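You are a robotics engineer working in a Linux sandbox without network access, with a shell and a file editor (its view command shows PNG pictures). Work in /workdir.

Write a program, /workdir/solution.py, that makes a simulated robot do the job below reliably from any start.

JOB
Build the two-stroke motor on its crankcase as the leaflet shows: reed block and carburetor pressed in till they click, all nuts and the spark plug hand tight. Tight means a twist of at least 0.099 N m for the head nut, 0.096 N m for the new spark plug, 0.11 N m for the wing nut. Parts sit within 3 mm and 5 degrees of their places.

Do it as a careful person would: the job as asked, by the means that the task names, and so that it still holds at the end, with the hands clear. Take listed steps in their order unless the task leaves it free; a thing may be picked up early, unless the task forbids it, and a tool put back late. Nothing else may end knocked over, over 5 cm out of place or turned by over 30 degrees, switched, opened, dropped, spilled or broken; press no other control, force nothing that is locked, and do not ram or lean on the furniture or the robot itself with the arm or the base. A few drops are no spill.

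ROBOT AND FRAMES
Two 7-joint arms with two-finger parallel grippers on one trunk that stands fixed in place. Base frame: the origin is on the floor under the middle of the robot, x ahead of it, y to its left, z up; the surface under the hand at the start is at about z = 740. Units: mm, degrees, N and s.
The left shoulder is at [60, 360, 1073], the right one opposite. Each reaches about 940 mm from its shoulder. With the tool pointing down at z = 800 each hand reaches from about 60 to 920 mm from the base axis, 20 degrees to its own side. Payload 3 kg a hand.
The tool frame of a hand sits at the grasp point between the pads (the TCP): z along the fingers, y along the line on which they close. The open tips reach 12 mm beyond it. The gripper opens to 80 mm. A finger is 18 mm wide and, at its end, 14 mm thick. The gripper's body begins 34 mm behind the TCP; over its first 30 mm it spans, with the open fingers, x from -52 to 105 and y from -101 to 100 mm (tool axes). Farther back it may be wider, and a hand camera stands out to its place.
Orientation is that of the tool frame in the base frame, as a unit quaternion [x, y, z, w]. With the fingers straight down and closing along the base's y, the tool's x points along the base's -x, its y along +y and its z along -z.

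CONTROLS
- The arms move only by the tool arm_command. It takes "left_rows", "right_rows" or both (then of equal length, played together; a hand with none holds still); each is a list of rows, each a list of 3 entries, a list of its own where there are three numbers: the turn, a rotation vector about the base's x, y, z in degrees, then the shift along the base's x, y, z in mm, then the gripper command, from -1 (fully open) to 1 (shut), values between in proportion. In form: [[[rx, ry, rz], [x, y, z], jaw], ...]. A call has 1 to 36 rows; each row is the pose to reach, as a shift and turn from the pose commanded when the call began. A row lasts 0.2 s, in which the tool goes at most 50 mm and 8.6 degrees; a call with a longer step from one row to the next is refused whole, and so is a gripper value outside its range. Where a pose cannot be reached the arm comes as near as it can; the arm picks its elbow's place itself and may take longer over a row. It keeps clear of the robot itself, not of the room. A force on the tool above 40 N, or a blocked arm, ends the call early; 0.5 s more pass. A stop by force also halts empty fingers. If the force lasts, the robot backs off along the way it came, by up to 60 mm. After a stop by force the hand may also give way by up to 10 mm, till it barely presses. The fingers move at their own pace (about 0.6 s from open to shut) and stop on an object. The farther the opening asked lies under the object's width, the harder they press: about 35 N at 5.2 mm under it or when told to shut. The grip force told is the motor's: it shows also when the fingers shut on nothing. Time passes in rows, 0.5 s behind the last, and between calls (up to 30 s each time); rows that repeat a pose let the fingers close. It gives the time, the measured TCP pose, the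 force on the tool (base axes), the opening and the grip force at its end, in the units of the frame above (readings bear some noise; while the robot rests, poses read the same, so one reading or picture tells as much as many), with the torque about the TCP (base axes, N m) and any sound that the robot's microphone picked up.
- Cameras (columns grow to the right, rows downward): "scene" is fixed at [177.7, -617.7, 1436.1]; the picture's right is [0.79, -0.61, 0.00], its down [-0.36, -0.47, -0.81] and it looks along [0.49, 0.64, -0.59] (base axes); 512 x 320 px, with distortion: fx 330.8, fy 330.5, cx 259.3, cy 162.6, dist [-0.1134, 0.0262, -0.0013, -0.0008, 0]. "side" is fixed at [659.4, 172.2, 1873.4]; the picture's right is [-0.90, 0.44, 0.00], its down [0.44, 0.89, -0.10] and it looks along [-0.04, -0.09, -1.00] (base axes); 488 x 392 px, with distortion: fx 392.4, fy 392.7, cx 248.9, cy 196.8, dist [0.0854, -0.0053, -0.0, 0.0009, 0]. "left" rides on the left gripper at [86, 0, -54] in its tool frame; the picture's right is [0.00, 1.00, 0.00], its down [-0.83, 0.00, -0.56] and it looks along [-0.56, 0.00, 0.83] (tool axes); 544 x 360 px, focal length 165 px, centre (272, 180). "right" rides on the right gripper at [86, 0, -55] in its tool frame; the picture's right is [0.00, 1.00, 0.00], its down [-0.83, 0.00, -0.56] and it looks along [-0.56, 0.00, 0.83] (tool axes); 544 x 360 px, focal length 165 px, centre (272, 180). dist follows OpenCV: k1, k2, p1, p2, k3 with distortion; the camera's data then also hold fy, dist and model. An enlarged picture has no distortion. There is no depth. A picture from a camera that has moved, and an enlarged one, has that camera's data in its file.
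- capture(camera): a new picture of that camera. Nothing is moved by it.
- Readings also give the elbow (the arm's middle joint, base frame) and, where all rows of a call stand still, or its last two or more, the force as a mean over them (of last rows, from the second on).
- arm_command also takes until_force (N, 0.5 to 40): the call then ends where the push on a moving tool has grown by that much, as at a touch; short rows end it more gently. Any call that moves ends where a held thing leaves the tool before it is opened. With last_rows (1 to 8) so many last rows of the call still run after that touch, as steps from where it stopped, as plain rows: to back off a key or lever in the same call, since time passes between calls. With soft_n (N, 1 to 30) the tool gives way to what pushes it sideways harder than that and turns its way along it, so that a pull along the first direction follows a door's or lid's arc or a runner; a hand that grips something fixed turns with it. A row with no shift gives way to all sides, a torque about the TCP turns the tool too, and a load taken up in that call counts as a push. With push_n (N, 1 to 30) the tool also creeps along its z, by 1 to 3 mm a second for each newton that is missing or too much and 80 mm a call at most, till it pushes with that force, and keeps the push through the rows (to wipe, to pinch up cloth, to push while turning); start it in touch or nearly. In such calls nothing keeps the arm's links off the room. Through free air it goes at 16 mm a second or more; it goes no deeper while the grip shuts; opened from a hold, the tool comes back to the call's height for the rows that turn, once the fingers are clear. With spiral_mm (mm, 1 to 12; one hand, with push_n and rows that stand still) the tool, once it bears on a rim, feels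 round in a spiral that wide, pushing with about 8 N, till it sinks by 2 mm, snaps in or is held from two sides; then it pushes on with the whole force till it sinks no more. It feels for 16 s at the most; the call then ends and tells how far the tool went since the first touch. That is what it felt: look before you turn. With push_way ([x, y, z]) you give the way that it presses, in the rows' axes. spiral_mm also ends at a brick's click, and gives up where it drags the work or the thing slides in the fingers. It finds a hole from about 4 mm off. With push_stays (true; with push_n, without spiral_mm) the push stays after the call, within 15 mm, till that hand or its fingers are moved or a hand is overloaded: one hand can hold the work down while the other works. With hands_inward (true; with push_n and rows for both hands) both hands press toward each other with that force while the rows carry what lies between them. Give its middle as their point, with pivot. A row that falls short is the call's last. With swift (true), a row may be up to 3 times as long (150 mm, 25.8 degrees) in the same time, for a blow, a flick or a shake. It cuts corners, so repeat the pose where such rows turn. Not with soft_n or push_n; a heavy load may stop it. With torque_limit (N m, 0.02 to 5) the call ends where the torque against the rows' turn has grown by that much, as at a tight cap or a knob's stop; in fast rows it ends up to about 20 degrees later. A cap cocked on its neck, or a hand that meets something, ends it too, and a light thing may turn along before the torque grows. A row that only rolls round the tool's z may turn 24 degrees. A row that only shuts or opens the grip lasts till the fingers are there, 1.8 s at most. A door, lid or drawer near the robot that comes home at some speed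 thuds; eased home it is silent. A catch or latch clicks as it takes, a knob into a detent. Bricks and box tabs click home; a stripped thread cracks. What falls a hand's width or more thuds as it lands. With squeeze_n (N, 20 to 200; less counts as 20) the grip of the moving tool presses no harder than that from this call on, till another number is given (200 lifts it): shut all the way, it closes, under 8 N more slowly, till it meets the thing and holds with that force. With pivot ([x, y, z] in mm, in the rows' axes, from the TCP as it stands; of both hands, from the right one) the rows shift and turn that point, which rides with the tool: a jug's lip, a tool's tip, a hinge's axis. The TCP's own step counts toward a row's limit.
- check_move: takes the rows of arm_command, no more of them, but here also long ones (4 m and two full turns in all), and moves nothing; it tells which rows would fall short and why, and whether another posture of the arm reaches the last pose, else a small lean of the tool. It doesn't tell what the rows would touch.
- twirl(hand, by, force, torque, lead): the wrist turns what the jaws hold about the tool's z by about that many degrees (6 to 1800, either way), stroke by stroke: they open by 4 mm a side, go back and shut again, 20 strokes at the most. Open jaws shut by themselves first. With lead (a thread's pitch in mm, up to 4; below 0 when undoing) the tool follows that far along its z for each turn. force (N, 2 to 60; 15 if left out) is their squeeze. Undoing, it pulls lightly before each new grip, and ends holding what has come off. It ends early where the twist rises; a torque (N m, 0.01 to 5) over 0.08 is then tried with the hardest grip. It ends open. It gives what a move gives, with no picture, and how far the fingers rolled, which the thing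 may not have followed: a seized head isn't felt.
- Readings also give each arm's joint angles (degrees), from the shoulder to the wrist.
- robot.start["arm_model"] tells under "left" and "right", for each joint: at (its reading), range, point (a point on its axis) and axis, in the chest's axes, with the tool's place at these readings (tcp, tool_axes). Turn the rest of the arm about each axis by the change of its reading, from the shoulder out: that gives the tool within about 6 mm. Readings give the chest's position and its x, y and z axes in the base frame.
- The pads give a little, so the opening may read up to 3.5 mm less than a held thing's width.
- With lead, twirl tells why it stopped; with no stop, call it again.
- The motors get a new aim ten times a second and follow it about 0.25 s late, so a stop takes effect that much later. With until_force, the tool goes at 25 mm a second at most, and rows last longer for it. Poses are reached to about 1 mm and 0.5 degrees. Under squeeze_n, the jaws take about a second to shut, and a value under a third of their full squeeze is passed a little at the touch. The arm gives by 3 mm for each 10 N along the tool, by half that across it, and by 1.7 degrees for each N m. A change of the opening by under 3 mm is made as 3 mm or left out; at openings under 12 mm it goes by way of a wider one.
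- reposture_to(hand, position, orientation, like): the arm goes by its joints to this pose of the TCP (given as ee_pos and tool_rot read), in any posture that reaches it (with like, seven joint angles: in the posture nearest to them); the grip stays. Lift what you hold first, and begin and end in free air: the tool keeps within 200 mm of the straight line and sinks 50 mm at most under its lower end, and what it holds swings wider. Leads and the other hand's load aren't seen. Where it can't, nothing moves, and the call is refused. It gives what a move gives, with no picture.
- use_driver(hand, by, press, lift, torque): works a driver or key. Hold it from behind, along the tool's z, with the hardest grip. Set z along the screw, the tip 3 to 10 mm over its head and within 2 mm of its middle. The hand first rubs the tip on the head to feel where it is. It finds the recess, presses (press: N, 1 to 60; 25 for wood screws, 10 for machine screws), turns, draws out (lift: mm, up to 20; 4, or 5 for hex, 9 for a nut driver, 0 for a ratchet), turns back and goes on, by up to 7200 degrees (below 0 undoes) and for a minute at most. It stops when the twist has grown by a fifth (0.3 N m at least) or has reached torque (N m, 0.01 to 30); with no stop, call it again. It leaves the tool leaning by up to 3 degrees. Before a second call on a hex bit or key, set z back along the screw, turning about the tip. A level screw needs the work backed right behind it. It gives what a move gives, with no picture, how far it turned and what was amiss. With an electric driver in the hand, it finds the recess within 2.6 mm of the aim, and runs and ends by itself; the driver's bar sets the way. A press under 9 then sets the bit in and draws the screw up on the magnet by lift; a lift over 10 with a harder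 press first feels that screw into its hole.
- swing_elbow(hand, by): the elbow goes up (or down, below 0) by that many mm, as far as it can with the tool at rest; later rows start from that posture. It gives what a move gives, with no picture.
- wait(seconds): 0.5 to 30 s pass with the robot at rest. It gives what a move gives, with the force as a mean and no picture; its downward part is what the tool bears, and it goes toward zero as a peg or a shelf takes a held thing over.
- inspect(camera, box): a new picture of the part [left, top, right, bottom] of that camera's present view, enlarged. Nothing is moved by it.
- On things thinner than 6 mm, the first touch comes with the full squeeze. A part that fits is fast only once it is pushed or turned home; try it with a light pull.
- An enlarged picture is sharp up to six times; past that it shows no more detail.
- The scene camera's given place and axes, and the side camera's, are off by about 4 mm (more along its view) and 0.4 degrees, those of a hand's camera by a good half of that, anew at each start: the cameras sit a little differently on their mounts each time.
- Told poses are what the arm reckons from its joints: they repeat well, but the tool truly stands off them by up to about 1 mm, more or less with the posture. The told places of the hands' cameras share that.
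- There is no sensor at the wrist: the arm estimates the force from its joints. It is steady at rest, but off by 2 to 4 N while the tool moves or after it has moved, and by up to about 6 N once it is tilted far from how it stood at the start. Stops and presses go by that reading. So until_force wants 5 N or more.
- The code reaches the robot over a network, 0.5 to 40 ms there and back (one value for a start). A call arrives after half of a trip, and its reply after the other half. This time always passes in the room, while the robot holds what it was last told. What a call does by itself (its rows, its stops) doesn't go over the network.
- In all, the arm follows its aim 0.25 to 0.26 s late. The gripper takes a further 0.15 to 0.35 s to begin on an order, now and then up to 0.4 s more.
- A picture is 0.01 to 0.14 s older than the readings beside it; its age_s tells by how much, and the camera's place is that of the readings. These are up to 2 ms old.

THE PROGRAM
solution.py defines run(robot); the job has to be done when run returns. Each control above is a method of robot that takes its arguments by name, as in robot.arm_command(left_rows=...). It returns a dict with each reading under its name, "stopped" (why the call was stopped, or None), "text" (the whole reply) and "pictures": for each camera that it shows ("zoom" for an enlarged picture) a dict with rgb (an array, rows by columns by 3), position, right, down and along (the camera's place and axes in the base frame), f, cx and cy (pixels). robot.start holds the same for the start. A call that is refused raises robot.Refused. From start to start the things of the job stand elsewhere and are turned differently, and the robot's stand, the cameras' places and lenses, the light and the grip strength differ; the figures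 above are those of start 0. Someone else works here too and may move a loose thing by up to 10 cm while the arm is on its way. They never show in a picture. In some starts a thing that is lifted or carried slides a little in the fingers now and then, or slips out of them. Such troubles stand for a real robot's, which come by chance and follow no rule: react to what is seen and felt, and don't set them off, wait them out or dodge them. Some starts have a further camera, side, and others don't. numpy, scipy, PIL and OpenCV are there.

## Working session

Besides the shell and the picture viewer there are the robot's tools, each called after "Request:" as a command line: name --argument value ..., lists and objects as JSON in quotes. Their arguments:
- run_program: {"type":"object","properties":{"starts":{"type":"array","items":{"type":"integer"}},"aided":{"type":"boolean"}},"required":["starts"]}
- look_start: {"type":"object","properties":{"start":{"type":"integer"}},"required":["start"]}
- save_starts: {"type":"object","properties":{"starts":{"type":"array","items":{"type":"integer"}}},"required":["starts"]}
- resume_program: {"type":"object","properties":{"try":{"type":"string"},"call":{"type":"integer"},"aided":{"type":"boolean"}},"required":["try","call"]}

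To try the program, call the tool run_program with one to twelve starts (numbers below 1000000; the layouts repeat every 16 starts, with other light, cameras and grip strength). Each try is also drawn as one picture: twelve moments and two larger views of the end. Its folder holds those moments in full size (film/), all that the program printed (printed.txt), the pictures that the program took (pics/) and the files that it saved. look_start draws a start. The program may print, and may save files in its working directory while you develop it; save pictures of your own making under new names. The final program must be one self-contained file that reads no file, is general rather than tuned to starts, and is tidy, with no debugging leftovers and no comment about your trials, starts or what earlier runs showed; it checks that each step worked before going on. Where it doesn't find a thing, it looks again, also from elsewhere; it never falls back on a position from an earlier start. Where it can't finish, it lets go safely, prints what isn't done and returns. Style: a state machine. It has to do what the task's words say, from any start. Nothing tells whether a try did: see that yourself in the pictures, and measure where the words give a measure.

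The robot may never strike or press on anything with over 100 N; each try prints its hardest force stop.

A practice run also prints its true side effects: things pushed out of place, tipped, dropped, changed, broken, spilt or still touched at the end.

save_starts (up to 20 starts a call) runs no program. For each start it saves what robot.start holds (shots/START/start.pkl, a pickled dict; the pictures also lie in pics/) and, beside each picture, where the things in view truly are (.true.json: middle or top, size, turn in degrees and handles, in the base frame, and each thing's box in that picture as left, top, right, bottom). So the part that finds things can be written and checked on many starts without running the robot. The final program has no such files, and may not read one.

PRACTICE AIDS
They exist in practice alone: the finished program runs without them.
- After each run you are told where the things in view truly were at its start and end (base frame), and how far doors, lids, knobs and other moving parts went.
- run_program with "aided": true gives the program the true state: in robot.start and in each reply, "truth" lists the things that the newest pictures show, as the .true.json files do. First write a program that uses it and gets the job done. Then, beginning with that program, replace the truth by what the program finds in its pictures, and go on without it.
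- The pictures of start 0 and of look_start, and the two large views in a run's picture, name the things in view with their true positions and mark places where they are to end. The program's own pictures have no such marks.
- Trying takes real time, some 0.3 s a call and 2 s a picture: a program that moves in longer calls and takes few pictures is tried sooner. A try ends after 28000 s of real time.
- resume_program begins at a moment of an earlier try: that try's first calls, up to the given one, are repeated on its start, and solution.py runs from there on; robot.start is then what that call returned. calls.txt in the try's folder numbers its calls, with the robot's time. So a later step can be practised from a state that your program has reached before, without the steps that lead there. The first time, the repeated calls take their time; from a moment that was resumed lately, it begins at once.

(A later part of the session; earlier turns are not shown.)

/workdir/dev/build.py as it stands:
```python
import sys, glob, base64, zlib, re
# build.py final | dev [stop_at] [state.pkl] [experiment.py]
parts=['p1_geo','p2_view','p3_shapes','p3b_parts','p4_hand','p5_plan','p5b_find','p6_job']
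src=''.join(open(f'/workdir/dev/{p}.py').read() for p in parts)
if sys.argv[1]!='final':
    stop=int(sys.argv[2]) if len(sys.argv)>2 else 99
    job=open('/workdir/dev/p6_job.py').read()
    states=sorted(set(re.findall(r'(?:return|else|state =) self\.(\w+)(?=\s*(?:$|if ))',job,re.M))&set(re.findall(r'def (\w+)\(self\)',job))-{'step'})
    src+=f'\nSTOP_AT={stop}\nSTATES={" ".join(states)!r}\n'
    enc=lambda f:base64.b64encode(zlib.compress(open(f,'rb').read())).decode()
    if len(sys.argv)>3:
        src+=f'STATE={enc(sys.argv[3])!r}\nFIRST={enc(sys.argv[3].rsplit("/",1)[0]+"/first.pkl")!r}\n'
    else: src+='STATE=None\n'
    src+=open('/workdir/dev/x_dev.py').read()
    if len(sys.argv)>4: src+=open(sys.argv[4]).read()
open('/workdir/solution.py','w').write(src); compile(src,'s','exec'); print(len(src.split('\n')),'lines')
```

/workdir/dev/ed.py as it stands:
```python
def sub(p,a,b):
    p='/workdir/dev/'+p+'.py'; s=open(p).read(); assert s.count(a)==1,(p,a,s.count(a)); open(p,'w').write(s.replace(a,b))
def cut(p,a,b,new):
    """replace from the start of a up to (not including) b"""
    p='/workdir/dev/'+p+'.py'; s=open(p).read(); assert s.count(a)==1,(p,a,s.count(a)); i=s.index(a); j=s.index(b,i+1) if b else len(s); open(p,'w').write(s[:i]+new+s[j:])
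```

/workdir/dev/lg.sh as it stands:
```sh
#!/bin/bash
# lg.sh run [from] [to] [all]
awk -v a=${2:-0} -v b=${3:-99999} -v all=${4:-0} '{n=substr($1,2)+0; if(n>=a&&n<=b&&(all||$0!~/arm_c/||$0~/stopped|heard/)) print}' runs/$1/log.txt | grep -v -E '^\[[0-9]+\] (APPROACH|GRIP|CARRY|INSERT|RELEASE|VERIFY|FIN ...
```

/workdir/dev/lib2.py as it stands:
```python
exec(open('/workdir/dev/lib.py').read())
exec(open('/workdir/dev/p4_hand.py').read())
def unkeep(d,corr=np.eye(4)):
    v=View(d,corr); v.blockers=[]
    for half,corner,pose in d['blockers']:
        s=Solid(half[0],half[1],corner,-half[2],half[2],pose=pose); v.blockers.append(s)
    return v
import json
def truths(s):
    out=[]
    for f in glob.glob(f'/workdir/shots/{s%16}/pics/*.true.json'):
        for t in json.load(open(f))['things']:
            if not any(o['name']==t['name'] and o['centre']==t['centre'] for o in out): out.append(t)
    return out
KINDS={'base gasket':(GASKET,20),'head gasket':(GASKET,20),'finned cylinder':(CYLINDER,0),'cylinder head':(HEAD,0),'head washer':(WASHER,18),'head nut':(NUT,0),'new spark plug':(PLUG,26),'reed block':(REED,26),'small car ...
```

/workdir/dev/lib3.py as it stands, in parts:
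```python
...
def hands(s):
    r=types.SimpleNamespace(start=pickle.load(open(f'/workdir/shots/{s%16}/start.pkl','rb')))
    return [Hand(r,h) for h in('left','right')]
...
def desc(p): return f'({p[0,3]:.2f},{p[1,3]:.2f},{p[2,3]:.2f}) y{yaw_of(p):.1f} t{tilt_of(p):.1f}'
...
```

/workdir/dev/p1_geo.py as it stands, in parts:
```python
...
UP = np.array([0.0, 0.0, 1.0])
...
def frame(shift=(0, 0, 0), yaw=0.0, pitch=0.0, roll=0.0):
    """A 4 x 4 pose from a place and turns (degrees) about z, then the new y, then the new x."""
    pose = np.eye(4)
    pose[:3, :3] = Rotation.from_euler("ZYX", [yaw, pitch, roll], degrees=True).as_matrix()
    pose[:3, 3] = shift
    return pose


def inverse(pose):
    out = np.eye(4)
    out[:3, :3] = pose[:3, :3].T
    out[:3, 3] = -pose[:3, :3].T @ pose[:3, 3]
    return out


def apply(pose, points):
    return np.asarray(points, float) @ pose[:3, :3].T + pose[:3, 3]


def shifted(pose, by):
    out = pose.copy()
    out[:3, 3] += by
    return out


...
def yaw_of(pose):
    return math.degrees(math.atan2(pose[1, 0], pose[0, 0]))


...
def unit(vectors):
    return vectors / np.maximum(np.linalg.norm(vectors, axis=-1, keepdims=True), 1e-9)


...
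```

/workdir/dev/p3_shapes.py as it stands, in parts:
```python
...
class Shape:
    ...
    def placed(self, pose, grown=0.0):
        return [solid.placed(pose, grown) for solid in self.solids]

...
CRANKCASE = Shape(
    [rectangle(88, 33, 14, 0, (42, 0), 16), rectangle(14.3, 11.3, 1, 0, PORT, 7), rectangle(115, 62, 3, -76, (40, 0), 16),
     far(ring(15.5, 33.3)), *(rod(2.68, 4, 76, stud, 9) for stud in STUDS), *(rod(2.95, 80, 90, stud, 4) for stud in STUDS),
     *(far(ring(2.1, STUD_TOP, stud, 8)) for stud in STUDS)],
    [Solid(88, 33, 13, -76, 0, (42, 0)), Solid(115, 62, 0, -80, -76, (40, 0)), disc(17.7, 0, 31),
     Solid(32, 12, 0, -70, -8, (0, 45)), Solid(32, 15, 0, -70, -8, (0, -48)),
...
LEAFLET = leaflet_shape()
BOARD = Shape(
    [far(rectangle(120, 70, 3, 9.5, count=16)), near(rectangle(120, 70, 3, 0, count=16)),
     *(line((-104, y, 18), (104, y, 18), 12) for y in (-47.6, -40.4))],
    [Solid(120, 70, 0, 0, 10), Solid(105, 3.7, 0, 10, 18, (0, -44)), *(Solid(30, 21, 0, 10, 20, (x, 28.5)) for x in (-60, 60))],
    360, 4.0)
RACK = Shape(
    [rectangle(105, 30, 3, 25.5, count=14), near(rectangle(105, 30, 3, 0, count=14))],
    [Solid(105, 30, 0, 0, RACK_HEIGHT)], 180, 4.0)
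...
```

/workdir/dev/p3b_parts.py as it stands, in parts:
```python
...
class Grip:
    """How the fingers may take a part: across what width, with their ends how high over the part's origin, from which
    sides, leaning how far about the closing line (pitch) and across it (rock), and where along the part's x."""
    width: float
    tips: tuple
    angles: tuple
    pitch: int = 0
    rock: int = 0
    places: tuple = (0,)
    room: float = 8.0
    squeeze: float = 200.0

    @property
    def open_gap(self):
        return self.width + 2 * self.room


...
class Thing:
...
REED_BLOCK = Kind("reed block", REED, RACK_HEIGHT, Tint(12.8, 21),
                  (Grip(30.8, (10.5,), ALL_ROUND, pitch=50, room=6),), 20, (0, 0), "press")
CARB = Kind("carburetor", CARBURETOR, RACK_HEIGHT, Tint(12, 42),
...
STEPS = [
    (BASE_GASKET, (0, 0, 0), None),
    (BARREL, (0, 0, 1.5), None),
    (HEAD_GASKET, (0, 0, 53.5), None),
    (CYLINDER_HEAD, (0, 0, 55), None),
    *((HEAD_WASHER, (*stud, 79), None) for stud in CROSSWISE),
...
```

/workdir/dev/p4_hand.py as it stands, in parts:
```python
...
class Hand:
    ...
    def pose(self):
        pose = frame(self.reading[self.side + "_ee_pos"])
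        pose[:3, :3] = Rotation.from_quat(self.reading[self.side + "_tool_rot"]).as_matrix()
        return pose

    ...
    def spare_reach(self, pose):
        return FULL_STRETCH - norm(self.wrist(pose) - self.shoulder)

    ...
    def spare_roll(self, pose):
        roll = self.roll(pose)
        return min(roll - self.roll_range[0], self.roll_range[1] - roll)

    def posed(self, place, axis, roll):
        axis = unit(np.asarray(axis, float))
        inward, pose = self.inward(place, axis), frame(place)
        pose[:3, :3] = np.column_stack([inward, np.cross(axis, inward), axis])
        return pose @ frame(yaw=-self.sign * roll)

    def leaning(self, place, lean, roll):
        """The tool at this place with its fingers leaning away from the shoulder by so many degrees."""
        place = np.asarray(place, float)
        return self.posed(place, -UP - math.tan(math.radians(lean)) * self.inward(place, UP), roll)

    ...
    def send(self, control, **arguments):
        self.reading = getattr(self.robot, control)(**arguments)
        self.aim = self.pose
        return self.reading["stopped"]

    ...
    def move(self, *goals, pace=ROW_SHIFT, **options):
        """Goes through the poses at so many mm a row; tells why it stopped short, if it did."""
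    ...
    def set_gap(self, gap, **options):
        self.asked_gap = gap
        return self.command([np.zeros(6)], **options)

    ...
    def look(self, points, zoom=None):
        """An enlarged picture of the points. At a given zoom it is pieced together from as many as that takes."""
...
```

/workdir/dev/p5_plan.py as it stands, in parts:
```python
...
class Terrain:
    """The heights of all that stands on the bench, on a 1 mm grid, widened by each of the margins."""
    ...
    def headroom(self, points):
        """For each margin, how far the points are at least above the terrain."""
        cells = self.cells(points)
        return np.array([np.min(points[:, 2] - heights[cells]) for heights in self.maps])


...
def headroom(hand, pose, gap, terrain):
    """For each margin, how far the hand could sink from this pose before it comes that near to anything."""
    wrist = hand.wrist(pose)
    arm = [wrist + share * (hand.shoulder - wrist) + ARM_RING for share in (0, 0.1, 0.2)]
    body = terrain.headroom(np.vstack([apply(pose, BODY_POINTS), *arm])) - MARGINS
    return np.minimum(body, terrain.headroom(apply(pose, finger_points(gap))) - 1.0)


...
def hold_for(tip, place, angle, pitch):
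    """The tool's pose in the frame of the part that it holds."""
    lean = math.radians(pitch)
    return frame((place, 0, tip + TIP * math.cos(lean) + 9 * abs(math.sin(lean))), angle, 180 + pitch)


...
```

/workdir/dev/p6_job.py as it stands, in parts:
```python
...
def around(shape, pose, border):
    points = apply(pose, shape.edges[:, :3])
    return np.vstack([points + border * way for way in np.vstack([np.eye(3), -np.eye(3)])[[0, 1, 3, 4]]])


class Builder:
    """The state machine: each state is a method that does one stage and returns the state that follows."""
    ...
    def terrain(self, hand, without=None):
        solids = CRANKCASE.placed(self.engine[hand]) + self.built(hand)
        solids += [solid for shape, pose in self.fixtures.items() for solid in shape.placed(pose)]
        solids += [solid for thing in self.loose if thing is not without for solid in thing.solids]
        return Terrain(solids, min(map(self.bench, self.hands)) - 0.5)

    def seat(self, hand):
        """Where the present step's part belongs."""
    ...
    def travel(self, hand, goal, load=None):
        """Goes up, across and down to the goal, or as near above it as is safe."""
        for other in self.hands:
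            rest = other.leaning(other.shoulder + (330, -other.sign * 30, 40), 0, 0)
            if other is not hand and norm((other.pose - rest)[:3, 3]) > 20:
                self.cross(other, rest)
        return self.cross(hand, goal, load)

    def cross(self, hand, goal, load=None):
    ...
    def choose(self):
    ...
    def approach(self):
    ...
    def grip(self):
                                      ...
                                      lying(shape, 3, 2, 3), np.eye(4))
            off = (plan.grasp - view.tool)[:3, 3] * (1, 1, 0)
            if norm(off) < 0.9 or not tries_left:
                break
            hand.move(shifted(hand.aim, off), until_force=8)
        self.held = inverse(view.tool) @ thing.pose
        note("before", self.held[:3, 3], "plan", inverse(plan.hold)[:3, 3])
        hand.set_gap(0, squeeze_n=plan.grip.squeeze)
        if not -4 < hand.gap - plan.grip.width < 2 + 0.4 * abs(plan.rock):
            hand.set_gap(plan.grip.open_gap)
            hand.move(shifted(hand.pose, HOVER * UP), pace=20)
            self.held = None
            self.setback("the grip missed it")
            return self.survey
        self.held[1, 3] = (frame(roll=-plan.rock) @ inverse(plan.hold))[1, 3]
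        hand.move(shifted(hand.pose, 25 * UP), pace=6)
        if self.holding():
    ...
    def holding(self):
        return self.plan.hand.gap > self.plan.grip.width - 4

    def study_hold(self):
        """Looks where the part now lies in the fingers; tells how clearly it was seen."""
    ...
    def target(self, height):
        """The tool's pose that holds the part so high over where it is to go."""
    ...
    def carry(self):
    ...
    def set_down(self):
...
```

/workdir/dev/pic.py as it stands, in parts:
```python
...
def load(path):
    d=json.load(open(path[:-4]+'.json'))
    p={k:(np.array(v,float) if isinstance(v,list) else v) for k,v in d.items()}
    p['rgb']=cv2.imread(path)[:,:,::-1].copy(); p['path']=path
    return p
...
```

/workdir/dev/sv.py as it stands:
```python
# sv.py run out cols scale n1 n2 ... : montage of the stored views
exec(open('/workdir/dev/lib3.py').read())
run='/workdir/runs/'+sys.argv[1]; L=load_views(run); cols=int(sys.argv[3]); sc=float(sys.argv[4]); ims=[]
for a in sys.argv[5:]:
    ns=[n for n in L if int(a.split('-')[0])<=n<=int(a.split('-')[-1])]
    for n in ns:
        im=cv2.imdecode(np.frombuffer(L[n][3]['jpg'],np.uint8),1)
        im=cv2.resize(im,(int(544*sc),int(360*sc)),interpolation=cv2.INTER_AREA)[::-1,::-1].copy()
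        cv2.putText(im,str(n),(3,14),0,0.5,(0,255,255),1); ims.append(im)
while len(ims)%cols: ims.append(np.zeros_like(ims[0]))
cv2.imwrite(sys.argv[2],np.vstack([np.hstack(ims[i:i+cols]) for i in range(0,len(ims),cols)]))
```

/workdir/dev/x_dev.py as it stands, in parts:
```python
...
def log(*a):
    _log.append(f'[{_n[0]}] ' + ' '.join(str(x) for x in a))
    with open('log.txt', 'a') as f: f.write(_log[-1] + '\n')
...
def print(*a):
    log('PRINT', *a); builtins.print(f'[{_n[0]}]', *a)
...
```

```bash
cd /workdir; W=250 dev/lg.sh 016_start0 336 378 1; python dev/sv.py 016_start0 /tmp/a.png 4 0.6 346-377
```

```text
[337] CHOOSE spark plug 12
[337] plan right 55 (929.08,-164.07,765.02) y-15.0 t0.0 hold (0.00,0.00,38.98) y-165.0 t40.0 rock 0.0 yaw 45 rel 0.0 spot False
[338] arm_c r 20 [929.6, -164.5, 879.0] F [-0.5, -1.4, -0.2] M [-0.18, 0.1, 0.07] gap 79.7 0.0 t 1129.4 
[339] fit 1 approach PLUG (928.99,-164.06,765.02) y-16.1 t0.0 moved [-0.09 0.01 -0. -0. 0. -1.12] [0.61]
[340] arm_c r 1 [929.5, -164.5, 879.1] F [-0.7, -1.2, 0.3] M [-0.13, 0.12, 0.08] gap 26.9 0.1 t 1131.1 
[341] arm_c r 3 [929.2, -163.9, 839.6] F [0.1, -2.1, 1.4] M [0.19, 0.28, 0.25] gap 26.9 0.0 t 1132.2 
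[342] arm_c r 9 {'until_force': 10} [929.1, -163.7, 804.5] F [-0.4, -1.8, 0.4] M [-0.19, 0.19, 0.31] gap 26.9 0.0 t 1134.6 
[343] fit 2 grip PLUG (929.28,-163.76,765.33) y-16.4 t0.0 moved [0.29 0.31 0.31 0. 0. -0.32] [0.64]
[343] NOTE before [-24.43 0.33 30.03] plan [-25.05 0. 29.86]
[344] arm_c r 1 {'squeeze_n': 200.0} [929.0, -163.8, 804.3] F [-0.6, -1.9, 0.9] M [-0.11, 0.1, 0.19] gap 9.3 35.3 t 1135.9 
[345] arm_c r 5 [928.9, -163.8, 828.5] F [-0.3, -1.7, -0.4] M [-0.09, 0.2, 0.15] gap 9.3 34.6 t 1137.4 
[346] fit 3 study_hold PLUG (929.08,-163.53,789.66) y-16.5 t0.2 moved [-0.08 0.11 0.13 0.23 0.08 -0.11] [0.65]
[346] NOTE held [-24.42 -0.1 29.88] slid [0.02 -0.1 -0.15] [0.11 -0.09 0.23] 0.65
[347] arm_c r 12 [734.3, 81.2, 985.6] F [-0.6, -2.1, 0.0] M [0.09, 0.05, 0.29] gap 9.3 34.6 t 1140.7 
[348] fit 4 study_hold PLUG (734.68,81.34,946.88) y-45.9 t0.2 moved [0.01 0.03 -0.01 0.03 -0. -0.19] [0.68]
[348] NOTE held [-24.43 -0.13 29.88] slid [-0.01 -0.03 0. ] [-0.1 -0.01 0.16] 0.68
[349] fit 5 register ? (735.12,80.54,819.01) y-90.0 t0.0 moved [0.04 0.03 0. -0. 0. 0.01] [0.57]
[350] arm_c r 3 [734.4, 81.2, 958.5] F [-0.9, -2.5, 1.7] M [0.2, -0.1, 0.19] gap 9.3 35.4 t 1142.2 
[351] fit 6 study_hold PLUG (734.79,81.42,919.57) y-45.9 t0.2 moved [-0.02 -0.02 -0.01 -0.02 0.02 -0.03] [0.64]
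[351] NOTE held [-24.45 -0.1 29.88] slid [-0.02 0.03 0. ] [-0.04 -0. 0.01] 0.64
[352] arm_c r 2 [734.6, 81.0, 953.2] F [-1.0, -2.4, 2.0] M [0.15, 0.1, 0.28] gap 9.3 35.2 t 1143.3 
[353] arm_c r 12 {'until_force': 6} [735.5, 80.5, 945.7] F [0.1, -2.2, 1.2] M [0.12, 0.3, 0.21] gap 9.3 34.6 t 1146.3 stopped in row 12 (right hand): the force on the tool changed by as much as was asked; the commanded pose now lies on the row's line
[353] NOTE first down to 5.09 True
[353] REGRIP spark plug 12
[354] arm_c r 1 [734.7, 81.2, 945.8] F [-0.1, -2.5, 0.8] M [0.01, 0.33, 0.22] gap 27.2 0.0 t 1147.5 
[355] arm_c r 5 [734.7, 80.5, 990.9] F [0.5, -1.9, -1.4] M [-0.22, -0.01, 0.06] gap 27.2 0.2 t 1149.0 
[356] arm_c r 27 [389.2, -329.4, 1113.0] F [1.3, -1.1, -0.4] M [-0.13, 0.34, 0.13] gap 27.2 0.1 t 1155.1 
[357] arm_c l 14 [734.7, 81.3, 989.1] F [-0.3, -0.4, 1.6] M [0.11, -0.08, -0.03] gap 27.8 0.1 t 1159.2 
[358] fit 7 register ? (735.13,80.09,819.93) y-90.2 t0.1 moved [-0.26 -0.31 0.01 -0. -0. -0.02] [0.66]
[359] fit 8 regrip PLUG (735.12,80.35,908.09) y-106.4 t1.3 moved [0.15 0.23 0.08 -1.24 -0.03 -16.18] [0.45]
[360] arm_c l 14 {'until_force': 8} [735.2, 80.5, 933.8] F [-0.7, -0.6, 1.3] M [0.0, -0.06, -0.05] gap 27.8 0.0 t 1162.9 
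[360] SCREW spark plug 12
[361] twirl l 0 {'by': 1800, 'force': 15, 'torque': 0.16, 'lead': 1.0} [735.8, 80.5, 932.4] F [-1.1, -1.7, 0.6] M [0.25, -0.05, -0.15] gap 25.3 0.1 t 1225.9 fingers rolled: 1070.0 strokes: 7
[361] NOTE screwed to 3.69
[362] twirl l 0 {'by': 1800, 'force': 15, 'torque': 0.16, 'lead': 1.0} [735.4, 80.5, 931.5] F [-0.2, -1.6, 0.9] M [0.1, -0.07, -0.06] gap 25.3 0.0 t 1262.0 fingers rolled: 312.0 strokes: 4 stopped: the twist at the wrist rose to the torque asked for
[362] NOTE screwed to 2.79
[363] arm_c l 1 [735.4, 80.5, 931.5] F [-0.2, -1.6, 0.9] M [0.09, -0.08, -0.05] gap 25.3 0.0 t 1262.7 
[364] arm_c l 2 [735.2, 80.5, 940.9] F [-1.0, -1.7, 0.7] M [0.26, -0.03, -0.08] gap 25.3 0.0 t 1263.7 
[365] arm_c l 2 [735.5, 80.6, 976.0] F [-0.9, -1.5, 0.8] M [0.25, -0.24, -0.13] gap 25.3 0.1 t 1264.6 
[366] arm_c l 1 [735.4, 80.6, 975.9] F [-0.9, -1.3, 0.8] M [0.26, -0.25, -0.14] gap 79.7 0.1 t 1266.0 
[367] fit 9 verify PLUG (735.22,80.22,901.58) y-45.3 t0.8 moved [0.24 0.09 -1.34 0.48 -0.65 29.85] [0.62]
[367] NOTE verify [0.1 0.23 -1.35] [0.62 -0.49 -0.15] 0.62
[367] CHOOSE reed block 13
[367] plan right 45 (909.32,-227.23,764.90) y73.6 t0.0 hold (0.00,0.00,25.35) y75.0 t45.0 rock 0.0 yaw 60 rel 0.0 spot (535.13,0.00,759.93) y-90.2 t0.0
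[368] arm_c l 24 [389.7, 330.1, 1112.8] F [-1.0, -2.0, 0.3] M [0.29, -0.18, -0.06] gap 79.7 0.1 t 1272.9 
[369] arm_c r 27 [908.8, -227.0, 864.9] F [-0.4, -2.1, -0.1] M [0.0, 0.09, 0.11] gap 79.7 0.0 t 1279.1 
[370] fit 10 approach REED (910.26,-227.74,764.89) y73.6 t0.0 moved [-0.14 0.57 -0.01 -0. -0. 0. ] [0.63]
[371] arm_c r 1 [908.7, -227.3, 864.8] F [-0.4, -2.0, 0.1] M [0.0, 0.06, 0.08] gap 42.6 0.1 t 1280.3 
[372] arm_c r 2 [909.8, -227.6, 825.6] F [-1.6, -2.6, 1.5] M [-0.01, 0.07, 0.37] gap 42.6 0.1 t 1281.3 
[373] arm_c r 9 {'until_force': 10} [910.3, -227.6, 790.2] F [-1.2, -1.9, 0.7] M [-0.14, 0.14, -0.03] gap 42.6 0.1 t 1283.6 
[374] fit 11 grip REED (910.42,-227.09,763.24) y73.1 t0.0 moved [0.16 0.65 -1.65 -0. -0. -0.52] [0.63]
[374] NOTE before [-18.43 -0.38 19.15] plan [-17.92 -0. 17.92]
[375] arm_c r 1 {'squeeze_n': 200.0} [910.3, -227.2, 791.4] F [-1.7, -1.8, 3.3] M [-0.21, -0.09, 0.16] gap 18.2 34.7 t 1285.4 
[376] arm_c r 1 [910.3, -227.3, 790.4] F [-1.0, -2.5, 0.3] M [-0.02, -0.01, -0.03] gap 43.2 0.1 t 1286.6 
[377] arm_c r 4 [910.1, -227.4, 864.3] F [0.6, -2.4, -0.5] M [-0.06, 0.1, 0.18] gap 43.2 0.0 t 1287.9 
[377] PRINT reed block: the grip missed it
[377] SURVEY reed block 13
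[378] arm_c r 27 [668.0, -259.4, 1055.4] F [0.5, -1.4, -0.3] M [0.04, 0.07, -0.04] gap 80.0 0.0 t 1294.0 
```

View /tmp/a.png

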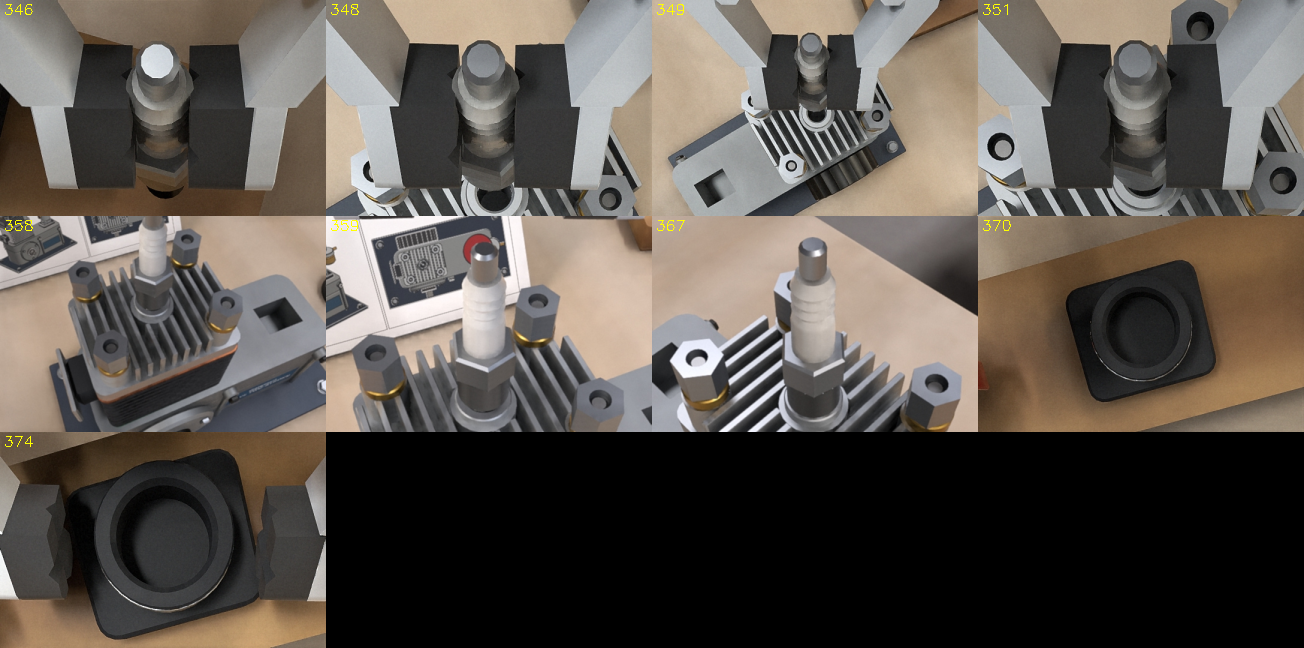

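```bash
cd /workdir; ls runs/016_start0 | grep state | tr '\n' ' '; cat > dev/e1.py <<'EOF'
def EXPERIMENT(self):
    self.choose(); self.approach()
    plan=self.plan; hand=plan.hand; thing=plan.thing; shape=thing.kind.shape
    hand.set_gap(plan.grip.open_gap)
    hand.move(shifted(plan.grasp, 35 * UP), pace=20); hand.move(plan.grasp, pace=4, until_force=10)
    for g in (31,28,25,22):
        hand.set_gap(g,squeeze_n=20); hand.send('wait',seconds=0.5)
    hand.look(around(shape, thing.pose, 4))
    hand.set_gap(0,squeeze_n=20)
    hand.look(around(shape, thing.pose, 4))
    self.held=inverse(hand.pose)@thing.pose
    hand.move(shifted(hand.pose, 30 * UP), pace=6)
    self.study_hold()
    self.travel(hand, shifted(hand.pose, np.array([650,-100,930])-hand.pose[:3,3]), apply(self.held, shape.hull))
    self.study_hold()
    L=self.hands[0]; P=hand.pose@self.held
    for roll,pl in ((0,(600,120,950)),):
        L.move(L.posed(np.array(pl,float), (0.1,-0.9,-0.45), roll))
        L.look(around(shape,P,25))
    hand.robot.inspect(camera='scene',box=[150,100,400,260])
    return None
EOF
python dev/build.py dev 99 runs/016_start0/state_367.pkl dev/e1.py
```

```text
state_337.pkl state_367.pkl state_388.pkl state_404.pkl state_435.pkl state_453.pkl state_474.pkl state_490.pkl 1546 lines
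```

Request:
resume_program --try "016_start0" --call 367 --aided true

```text
start 0: the program ran to its end; ended at 1304 s after 25 calls; force stops 0; side effects: ts reed is still touched; picture: runs/017_start0/film.png
truly, at the start (base frame, mm): base gasket middle [676.0, 365.0, 761.0], turned -98.0 degrees; finned cylinder middle [785.0, 240.0, 766.0], turned -101.0 degrees; head gasket middle [659.0, 246.0, 761.0], turned -98.0 degrees; cylinder head middle [776.0, 393.0, 754.0], turned -99.0 degrees; head washer middle [607.0, 390.0, 760.0], turned -98.0 degrees; head washer middle [599.0, 340.0, 760.0], turned -98.0 degrees; head washer middle [592.0, 291.0, 760.0], turned -98.0 degrees; head washer middle [585.0, 241.0, 760.0], turned -98.0 degrees; filter dish middle [754.0, -153.0, 745.0], turned -104.0 degrees; pleated filter middle [804.0, -238.0, 754.0], turned -108.0 degrees; filter cover middle [721.0, -350.0, 745.0], turned -101.0 degrees; head nut middle [603.0, -137.0, 746.0], turned -53.0 degrees; head nut middle [674.0, -187.0, 746.0], turned -42.0 degrees; head nut middle [648.0, -97.0, 746.0], turned -31.0 degrees; head nut middle [614.0, -288.0, 746.0], turned -33.0 degrees; new spark plug middle [929.0, -164.0, 789.0], turned -106.0 degrees
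truly, at the end (base frame, mm): base gasket middle [735.0, 80.0, 821.0], turned -90.0 degrees; finned cylinder middle [735.0, 88.0, 848.0], turned -90.0 degrees; head gasket middle [735.0, 80.0, 874.0], turned -90.0 degrees; cylinder head middle [735.0, 80.0, 889.0], turned -90.0 degrees; head washer middle [715.0, 53.0, 901.0], turned 22.0 degrees; head washer middle [755.0, 54.0, 901.0], turned -39.0 degrees; filter dish middle [754.0, -153.0, 745.0], turned -104.0 degrees; pleated filter middle [804.0, -238.0, 754.0], turned -108.0 degrees; filter cover middle [721.0, -350.0, 745.0], turned -101.0 degrees; head nut middle [755.0, 53.0, 909.0], turned -38.0 degrees; head nut middle [755.0, 107.0, 909.0], turned -2.0 degrees; head nut middle [715.0, 107.0, 909.0], turned 33.0 degrees; head nut middle [715.0, 53.0, 909.0], turned -90.0 degrees; new spark plug middle [735.0, 80.0, 926.0], turned -135.0 degrees; reed block middle [649.0, -100.0, 906.0], turned -104.0 degrees; small carburetor middle [886.0, -311.0, 804.0], turned -105.0 degrees
```

```bash
cd /workdir; W=200 dev/lg.sh 017_start0 373 999 1; python dev/sv.py 017_start0 /tmp/a.png 3 0.8 373-399
```

```text
[373] arm_c r 2 [911.0, -227.0, 824.7] F [-1.0, -2.2, 0.8] M [0.04, 0.08, 0.01] gap 42.6 0.1 t 1283.0 
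[374] arm_c r 9 {'until_force': 10} [910.6, -227.2, 790.2] F [0.1, -1.0, 1.2] M [-0.04, 0.15, 0.17] gap 42.6 0.1 t 1285.3 
[375] arm_c r 1 {'squeeze_n': 20} [910.7, -227.1, 790.2] F [0.1, -1.1, 1.1] M [-0.04, 0.16, 0.17] gap 30.4 0.0 t 1287.1 
[376] wait r 0 {'seconds': 0.5} [910.7, -227.1, 790.2] F [0.1, -1.0, 1.1] M [-0.03, 0.14, 0.17] gap 30.4 0.0 t 1288.2 
[377] arm_c r 1 {'squeeze_n': 20} [910.7, -227.1, 790.3] F [0.2, -1.3, 1.4] M [-0.02, 0.1, 0.21] gap 27.8 1.2 t 1289.3 stopped in row 1 (right hand): the held thing left the tool
[378] wait r 0 {'seconds': 0.5} [910.7, -227.1, 790.3] F [0.1, -1.4, 1.7] M [0.01, 0.1, 0.22] gap 27.8 1.7 t 1290.3 
[379] arm_c r 1 {'squeeze_n': 20} [910.5, -227.0, 790.7] F [-0.2, -1.8, 1.0] M [0.05, 0.23, 0.21] gap 20.8 19.4 t 1291.6 stopped in row 1 (right hand): the held thing left the tool
[380] wait r 0 {'seconds': 0.5} [910.6, -226.9, 790.7] F [0.4, -1.7, 0.7] M [0.08, 0.2, 0.22] gap 25.0 3.9 t 1292.6 
[381] arm_c r 1 {'squeeze_n': 20} [910.5, -226.9, 790.7] F [0.4, -1.6, 0.6] M [0.05, 0.14, 0.0] gap 24.0 14.4 t 1294.2 
[382] wait r 0 {'seconds': 0.5} [910.4, -226.9, 790.7] F [0.3, -1.6, 0.6] M [0.04, 0.14, 0.0] gap 24.0 14.0 t 1295.3 
[384] arm_c r 1 {'squeeze_n': 20} [910.3, -227.0, 790.7] F [0.2, -2.2, 0.5] M [-0.02, 0.1, 0.17] gap 27.5 23.1 t 1296.6 
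[386] arm_c r 6 [910.4, -226.7, 820.7] F [0.3, -2.0, -0.9] M [-0.17, 0.03, 0.12] gap 28.2 22.6 t 1298.4 
[387] fit 2 study_hold REED (910.28,-226.61,793.83) y75.9 t0.3 moved [-0.08 0.26 -1.13 -0.14 -0.25 2.24] [0.64]
[387] NOTE held [-18.93 -0.01 19.17] slid [-0.94 -0.18 0.66] [1.59 0.28 -1.58] 0.64
[388] arm_c r 11 [650.3, -100.5, 929.9] F [-0.3, -2.2, -0.1] M [-0.15, 0.1, -0.01] gap 28.2 22.5 t 1301.4 
[389] fit 3 study_hold REED (649.91,-100.42,901.95) y76.1 t1.2 moved [-0. -0.06 -0.9 -0.5 -0.83 -0.02] [0.61]
[389] NOTE held [-19.55 0.04 19.83] slid [-0.62 0.06 0.66] [-0.02 0.97 0.01] 0.61
[390] arm_c l 9 [600.1, 119.6, 950.5] F [-0.7, -3.4, 1.9] M [0.09, 0.25, -0.1] gap 80.0 0.1 t 1304.1 
[392] END 40
```

View /tmp/a.png

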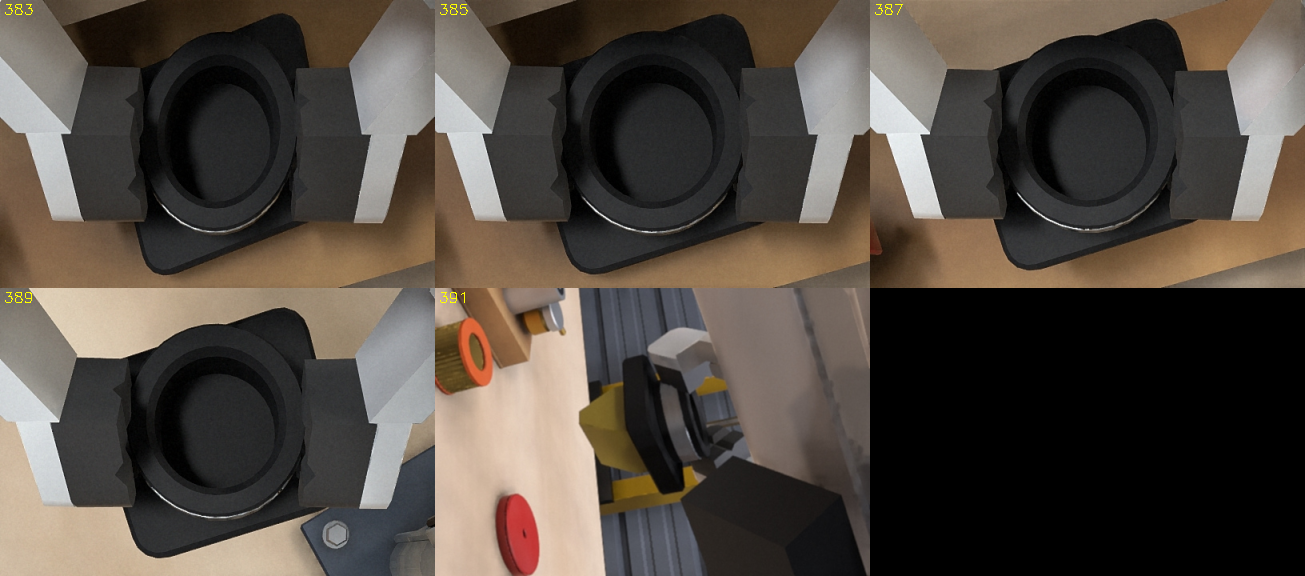

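```bash
cd /workdir; cat >> dev/lib3.py <<'EOF'
exec(open('/workdir/dev/p6_job.py').read())
KN={k.name:k for k,_,_ in STEPS}; SH={k:v for k,v in list(globals().items()) if isinstance(v,Shape)}
def builder(run,n):
    d=pickle.load(open(f'/workdir/runs/{run}/state_{n}.pkl','rb')); first=pickle.load(open(f'/workdir/runs/{run}/first.pkl','rb'))
    for s in ('left', 'right'): first['pictures'][s]['rgb'] = np.zeros((360, 544, 3), np.uint8)
    b=Builder(types.SimpleNamespace(start=first))
    for h,e in zip(b.hands,d['engine']): b.engine[h]=e
    b.fixtures={SH[k]:p for k,p in d['fixtures'].items()}; b.loose=[Thing(KN[k],p) for k,p in d['loose']]; b.fitted=[Thing(KN[k],p) for k,p in d['fitted']]
    return b
EOF
cat > /tmp/t2.py <<'EOF'
exec(open('/workdir/dev/lib3.py').read())
b=builder('016_start0',367); h=b.hands[1]
t=[t for t in b.loose if t.kind is REED_BLOCK][0]; T=b.terrain(h,t)
for o in b.loose: print(o.kind.name,desc(o.pose))
for pitch in (20,25,30,40,50,60):
    row=[]
    for ang in range(0,360,15):
        H=hold_for(10.5,0,ang,pitch); p=t.pose@H; phi=math.degrees(math.atan2(p[1,2],p[0,2]))
        if h.spare_reach(p)<-5: continue
        q=max((b.seat(h)@frame(yaw=y)@H for y in (0,180)),key=h.spare_reach)
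        row.append(f'{phi:.0f}:[{h.spare_reach(p):.0f} {headroom(h,p,43,T)[0]:.0f}|{headroom(h,q,43,T)[0]:.0f}]')
    print(pitch,*row)
for s in range(16):
    d=pickle.load(open(f'/workdir/dev/lay{s}.pkl','rb')); H=hands(s)
    print(s,*[f"{n[:4]} {p[:2,3].round()} {yaw_of(p):.0f} {max(h.spare_reach(p@hold_for(10,0,0,0)) for h in H):.0f}" for n,p in d['T'] if n in('spark plug','reed block','carburetor')])
EOF
python /tmp/t2.py
```

```text
filter dish (754.86,-152.82,738.84) y-0.0 t0.0
filter cover (721.58,-349.53,738.96) y0.0 t0.0
pleated filter (804.11,-237.66,738.98) y-0.0 t0.0
reed block (909.32,-227.23,764.90) y73.6 t0.0
carburetor (890.01,-296.55,764.92) y-107.1 t0.0
wing nut (648.61,-375.39,739.08) y-64.3 t0.0
20 -16:[-2 -27|-80] -1:[2 -33|-39] 14:[3 -34|-17] 29:[-0 7|9]
25 -31:[-2 9|-92] -16:[8 -25|-79] -1:[13 -35|-39] 14:[14 -39|9] 29:[10 -11|9] 44:[2 8|9]
30 -31:[6 9|-93] -16:[17 -24|-78] -1:[22 -35|-36] 14:[23 -42|9] 29:[19 -22|9] 44:[10 -2|9] 59:[-4 -50|9]
40 -46:[-2 9|-90] -31:[18 9|-96] -16:[30 9|-51] -1:[35 -35|-34] 14:[36 -48|9] 29:[32 -37|9] 44:[23 -24|9] 59:[6 -61|9]
50 -46:[3 9|-101] -31:[25 9|-98] -16:[36 9|-52] -1:[39 -33|9] 14:[39 -55|9] 29:[38 -48|9] 44:[30 -39|9] 59:[12 -73|9]
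60 -46:[4 9|-112] -31:[28 9|-101] -16:[38 9|-56] -1:[36 -31|9] 14:[34 -63|9] 29:[39 -59|9] 44:[34 -53|9] 59:[15 -83|9]
0 carb [ 890. -296.] -107 -29 reed [ 909. -227.] 74 -57 spar [ 929. -164.] -16 -87
1 reed [ 864. -201.] -73 -17 spar [ 845. -138.] 15 -13 carb [ 886. -270.] -73 -28
2 carb [ 859. -291.] -125 1 reed [ 899. -231.] 56 -46 spar [ 937. -177.] 25 -93
3 reed [ 876. -224.] 83 -24 spar [ 886. -159.] -5 -47 carb [ 867. -295.] -98 -7
4 spar [ 910. -183.] -24 -65 reed [ 885. -244.] 69 -31 carb [ 860. -312.] -112 1
5 reed [ 884. -451.] -66 -26 carb [ 916. -516.] -65 -66 spar [ 857. -391.] 25 5
6 reed [ 884. -216.] 78 -33 spar [ 899. -151.] -13 -61 carb [ 869. -286.] -103 -10
7 reed [ 865. -263.] 79 -8 spar [ 878. -199.] -11 -31 carb [ 852. -334.] -102 10
8 reed [ 841. -263.] -78 16 carb [ 856. -333.] -78 6 spar [ 828. -198.] 10 18
9 spar [ 878. -142.] -92 -43 reed [ 876. -208.] -92 -27 carb [ 873. -280.] -92 -14
10 spar [ 871. -139.] -93 -38 reed [ 868. -205.] -93 -19 carb [ 864. -277.] -93 -5
11 spar [ 896. -180.] -113 -52 reed [ 870. -241.] -113 -16 carb [ 842. -307.] -113 19
12 spar [ 837. -179.] -85 5 reed [ 843. -245.] -85 12 carb [ 849. -316.] -85 13
13 spar [ 913. -166.] -80 -72 reed [ 924. -231.] -80 -71 carb [ 937. -302.] -80 -76
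14 spar [ 867. -131.] -95 -36 reed [ 861. -197.] -95 -15 carb [ 855. -268.] -95 3
15 spar [ 858. -126.] -101 -29 reed [ 845. -191.] -101 -1 carb [ 832. -261.] -101 25
```

```bash
cd /workdir; cat > /tmp/t2.py <<'EOF'
exec(open('/workdir/dev/lib3.py').read())
for s in map(int,sys.argv[1:]):
    d=pickle.load(open(f'/workdir/dev/lay{s}.pkl','rb')); H=hands(s); E=d['E']; h=H[1]
    loose=[Thing(KN[n],p) for n,p in d['T']]; fitted=[]
    fix=CRANKCASE.placed(E)+LEAFLET.placed(d['L'])+BOARD.placed(d['B'])+RACK.placed(d['R'])
    for kind,at,guide in STEPS:
        th=[t for t in loose if t.kind is kind][0]; seat=E@frame(at)
        if kind is REED_BLOCK:
            T=Terrain(fix+[q for o_ in loose+fitted if o_ is not th for q in o_.solids],E[2,3]-80); out=[]
            for pitch in np.arange(0,62,2.5):
                for ang in range(0,360,4):
                    Hh=hold_for(10.5,0,ang,pitch); p=th.pose@Hh
                    r=h.spare_reach(p)
                    if r<0 or h.spare_roll(p)<12: continue
                    q=max((seat@frame(yaw=y)@Hh for y in (0,180)),key=h.spare_reach)
                    a=headroom(h,p,43,T); b=headroom(h,q,43,T)
                    m=min((a>=0).sum(),(b>=0).sum())
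                    if m: out.append((m,min(r,h.spare_reach(q)),pitch,round(math.degrees(math.atan2(p[1,2],p[0,2])))))
            print(s,[max([(round(o[1]),float(o[2]),o[3]) for o in out if o[0]>=m],default=None) for m in (1,2,3,4)])
        loose.remove(th); fitted.append(Thing(kind,seat))
EOF
python /tmp/t2.py 0 1 2 3 4 5 6 7 & python /tmp/t2.py 8 9 10 11 12 13 14 15; wait
```

```text
0 [None, None, None, None]
1 [(32, 57.5, -49), (32, 55.0, -49), (32, 52.5, -49), (32, 50.0, -49)]
2 [(28, 27.5, 20), (24, 25.0, 20), (13, 20.0, 16), None]
3 [None, None, None, None]
4 [(21, 17.5, 21), (21, 17.5, 21), (8, 12.5, 21), None]
5 [(40, 57.5, -58), (40, 57.5, -58), (39, 55.0, -58), (38, 50.0, -58)]
6 [None, None, None, None]
7 [(2, 10.0, -65), None, None, None]
8 [(51, 42.5, -58), (51, 42.5, -58), (51, 42.5, -58), (51, 42.5, -58)]
9 [None, None, None, None]
10 [None, None, None, None]
11 [(42, 20.0, 19), (36, 17.5, 19), (30, 15.0, 19), None]
12 [(40, 45.0, -61), (40, 45.0, -61), (40, 45.0, -61), (40, 45.0, -61)]
13 [None, None, None, None]
14 [None, None, None, None]
15 [(44, 15.0, 27), (37, 12.5, 27), (2, 2.5, -61), None]
```

```bash
cd /workdir; cat > /tmp/t3.py <<'EOF'
exec(open('/workdir/dev/lib3.py').read())
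s=0
d=pickle.load(open(f'/workdir/dev/lay{s}.pkl','rb')); H=hands(s); E=d['E']; h=H[1]
th=[Thing(KN[n],p) for n,p in d['T'] if n=='reed block'][0]
for pitch,ang in ((20,135),(25,150),(25,135),(30,150),(45,75)):
    p=th.pose@hold_for(10.5,0,ang,pitch); q=max((E@frame((102,0,0),y)@hold_for(10.5,0,ang,pitch) for y in (0,180)),key=h.spare_reach)
    print(pitch,round(math.degrees(math.atan2(p[1,2],p[0,2]))),h.spare_reach(p),h.roll(p),h.roll(q),h.roll_range)
EOF
python /tmp/t3.py; python - <<'EOF'
import pickle
d=pickle.load(open('/workdir/shots/0/start.pkl','rb')); print(d['arm_model']['right'])
EOF
```

```text
20 29 -0.28377680744597455 -203.74374005507661 -201.87634601418074 [-209.0, 119.0]
25 44 2.1423783975421884 -223.36164851123726 -221.25161801833622 [-209.0, 119.0]
25 29 10.340914611967719 -205.4322356828875 -203.3743265878266 [-209.0, 119.0]
30 44 10.31865187664198 133.72965526230507 -223.96098079694298 [-209.0, 119.0]
45 -31 21.808703856611828 -115.50076389380042 -115.40618494854122 [-209.0, 119.0]
{'at': [9.0, -0.19, 4.91, 109.7, 0.02, 70.5, 13.86], 'range': [[-164.0, 164.0], [-99.0, 99.0], [-164.0, 164.0], [6.0, 174.0], [-164.0, 164.0], [-33.0, 179.0], [-209.0, 119.0]], 'point': [[60.0, -360.0, 0.0], [60.0, -360.0, 0.0], [59.0, -360.2, 316.0], [139.0, -340.3, 316.3], [517.1, -246.7, 265.8], [517.1, -246.7, 265.8], [602.5, -225.6, 158.8]], 'axis': [[0.0, 0.0, 1.0], [-0.1565, 0.9877, 0.0], [-0.0033, -0.0005, 1.0], [-0.2403, 0.9707, -0.0003], [0.915, 0.2264, -0.3339], [-0.2402, 0.9707, 0.0001], [-0.0001, 0.0, -1.0]], 'slides': [False, False, False, False, False, False, False], 'tcp': [602.5, -225.6, 58.8], 'tool_axes': [[-1.0, -0.0007, 0.0001], [-0.0007, 1.0, 0.0], [-0.0001, 0.0, -1.0]]}
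```

```bash
cd /workdir; sed -i 's/np.arange(0,62,2.5)/np.arange(-45,62,2.5)/' /tmp/t2.py; python /tmp/t2.py 0 1 2 3 4 5 6 7 & python /tmp/t2.py 8 9 10 11 12 13 14 15; wait
```

```text
0 [(9, -30.0, 46), (6, -25.0, 38), (1, -25.0, 46), None]
1 [(32, 57.5, -49), (32, 55.0, -49), (32, 52.5, -49), (32, 50.0, -49)]
2 [(30, -30.0, 28), (28, -30.0, 32), (21, -25.0, 28), (7, -17.5, 20)]
3 [(36, -27.5, 47), (32, -25.0, 47), (26, -20.0, 43), (18, -17.5, 47)]
4 [(37, -30.0, 41), (34, -25.0, 33), (29, -25.0, 41), (16, -17.5, 37)]
5 [(40, 57.5, -58), (40, 57.5, -58), (39, 55.0, -58), (38, 50.0, -58)]
6 [(29, -27.5, 46), (25, -27.5, 50), (21, -25.0, 50), (10, -17.5, 46)]
7 [(50, -27.5, 47), (49, -25.0, 43), (43, -25.0, 51), (35, -17.5, 43)]
8 [(53, -20.0, 58), (52, -25.0, 66), (51, 42.5, -58), (51, 42.5, -58)]
9 [(30, -25.0, 48), (25, -22.5, 48), (19, -22.5, 56), (11, -17.5, 56)]
10 [(38, -25.0, 47), (35, -25.0, 51), (29, -20.0, 47), (21, -17.5, 51)]
11 [(54, -27.5, 31), (49, -25.0, 31), (45, -25.0, 39), (33, -17.5, 31)]
12 [(60, -25.0, 55), (56, -22.5, 55), (51, -17.5, 51), (42, -17.5, 63)]
13 [None, None, None, None]
14 [(44, -25.0, 45), (42, -25.0, 49), (35, -25.0, 57), (25, -17.5, 53)]
15 [(62, -25.0, 39), (60, -25.0, 43), (54, -25.0, 51), (43, -17.5, 47)]
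```

```bash
cd /workdir; cat > /tmp/e.py <<'EOF'
exec(open('/workdir/dev/ed.py').read())
sub('p3b_parts','''    squeeze: float = 200.0
''','''    squeeze: float = 200.0
    give: float = 4.0
''')
sub('p3b_parts','pitch=50, room=6),), 20','pitch=50, room=6, squeeze=20, give=16),), 20')
sub('p6_job','if not -4 < hand.gap','if not -plan.grip.give < hand.gap')
sub('p6_job','self.plan.grip.width - 4','self.plan.grip.width - self.plan.grip.give')
EOF
python /tmp/e.py
cat > dev/e1.py <<'EOF'
def EXPERIMENT(self):
    self.choose(); self.approach(); self.grip()
    plan=self.plan; hand=plan.hand; thing=plan.thing; shape=thing.kind.shape
    for _ in range(3): hand.send('wait',seconds=3); self.study_hold()
    self.carry()
    hand.move(self.target(35))
    L=self.hands[0]; P=hand.pose@self.held
    log('P',desc(P))
    for off in ((40,150,10),(130,90,10)):
        pl=P[:3,3]+off; ax=unit(np.array([-off[0],-off[1],0.]))*0.6-0.8*UP
        side=np.cross(UP,unit(np.array([-off[0],-off[1],0.])))
        T=frame(pl); T[:3,:3]=np.column_stack([np.cross(side,ax),side,ax])
        if T[2,0]>0: T=T@frame(yaw=180)
        T=L.leaning(pl+20*UP,0,0); T=frame(pl+10*UP,math.degrees(math.atan2(-off[1],-off[0])))@frame(pitch=180-10)
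        log('T',L.spare_reach(T),L.spare_roll(T))
        self.cross(L,T)
        L.look(around(shape,P,25))
    self.cross(L,L.leaning(L.shoulder + (330, -30, 40), 0, 0))
    self.set_down()
    hand.look(around(shape,thing.pose,25))
    return None
EOF
python dev/build.py dev 99 runs/016_start0/state_367.pkl dev/e1.py
```

```text
1547 lines
```

Request:
resume_program --try "016_start0" --call 367 --aided true

```text
start 0: the program ran to its end; ended at 1319 s after 30 calls; force stops 0; side effects: none; picture: runs/018_start0/film.png
truly, at the start (base frame, mm): base gasket middle [676.0, 365.0, 761.0], turned -98.0 degrees; finned cylinder middle [785.0, 240.0, 766.0], turned -101.0 degrees; head gasket middle [659.0, 246.0, 761.0], turned -98.0 degrees; cylinder head middle [776.0, 393.0, 754.0], turned -99.0 degrees; head washer middle [607.0, 390.0, 760.0], turned -98.0 degrees; head washer middle [599.0, 340.0, 760.0], turned -98.0 degrees; head washer middle [592.0, 291.0, 760.0], turned -98.0 degrees; head washer middle [585.0, 241.0, 760.0], turned -98.0 degrees; filter dish middle [754.0, -153.0, 745.0], turned -104.0 degrees; pleated filter middle [804.0, -238.0, 754.0], turned -108.0 degrees; filter cover middle [721.0, -350.0, 745.0], turned -101.0 degrees; head nut middle [603.0, -137.0, 746.0], turned -53.0 degrees; head nut middle [674.0, -187.0, 746.0], turned -42.0 degrees; head nut middle [648.0, -97.0, 746.0], turned -31.0 degrees; head nut middle [614.0, -288.0, 746.0], turned -33.0 degrees; new spark plug middle [929.0, -164.0, 789.0], turned -106.0 degrees
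truly, at the end (base frame, mm): finned cylinder middle [735.0, 88.0, 848.0], turned -90.0 degrees; cylinder head middle [735.0, 80.0, 889.0], turned -90.0 degrees; head washer middle [755.0, 107.0, 901.0], turned 6.0 degrees; head washer middle [715.0, 108.0, 901.0], turned -24.0 degrees; head washer middle [755.0, 54.0, 901.0], turned -39.0 degrees; filter dish middle [754.0, -153.0, 745.0], turned -104.0 degrees; pleated filter middle [804.0, -238.0, 754.0], turned -108.0 degrees; filter cover middle [721.0, -350.0, 745.0], turned -101.0 degrees; head nut middle [755.0, 53.0, 909.0], turned -38.0 degrees; head nut middle [755.0, 107.0, 909.0], turned -2.0 degrees; head nut middle [715.0, 107.0, 909.0], turned 33.0 degrees; head nut middle [715.0, 53.0, 909.0], turned -90.0 degrees; new spark plug middle [735.0, 80.0, 926.0], turned -135.0 degrees; reed block middle [532.0, 2.0, 760.0], turned 145.0 degrees; small carburetor middle [886.0, -310.0, 804.0], turned -106.0 degrees; wing nut middle [648.0, -376.0, 749.0], turned -64.0 degrees
```

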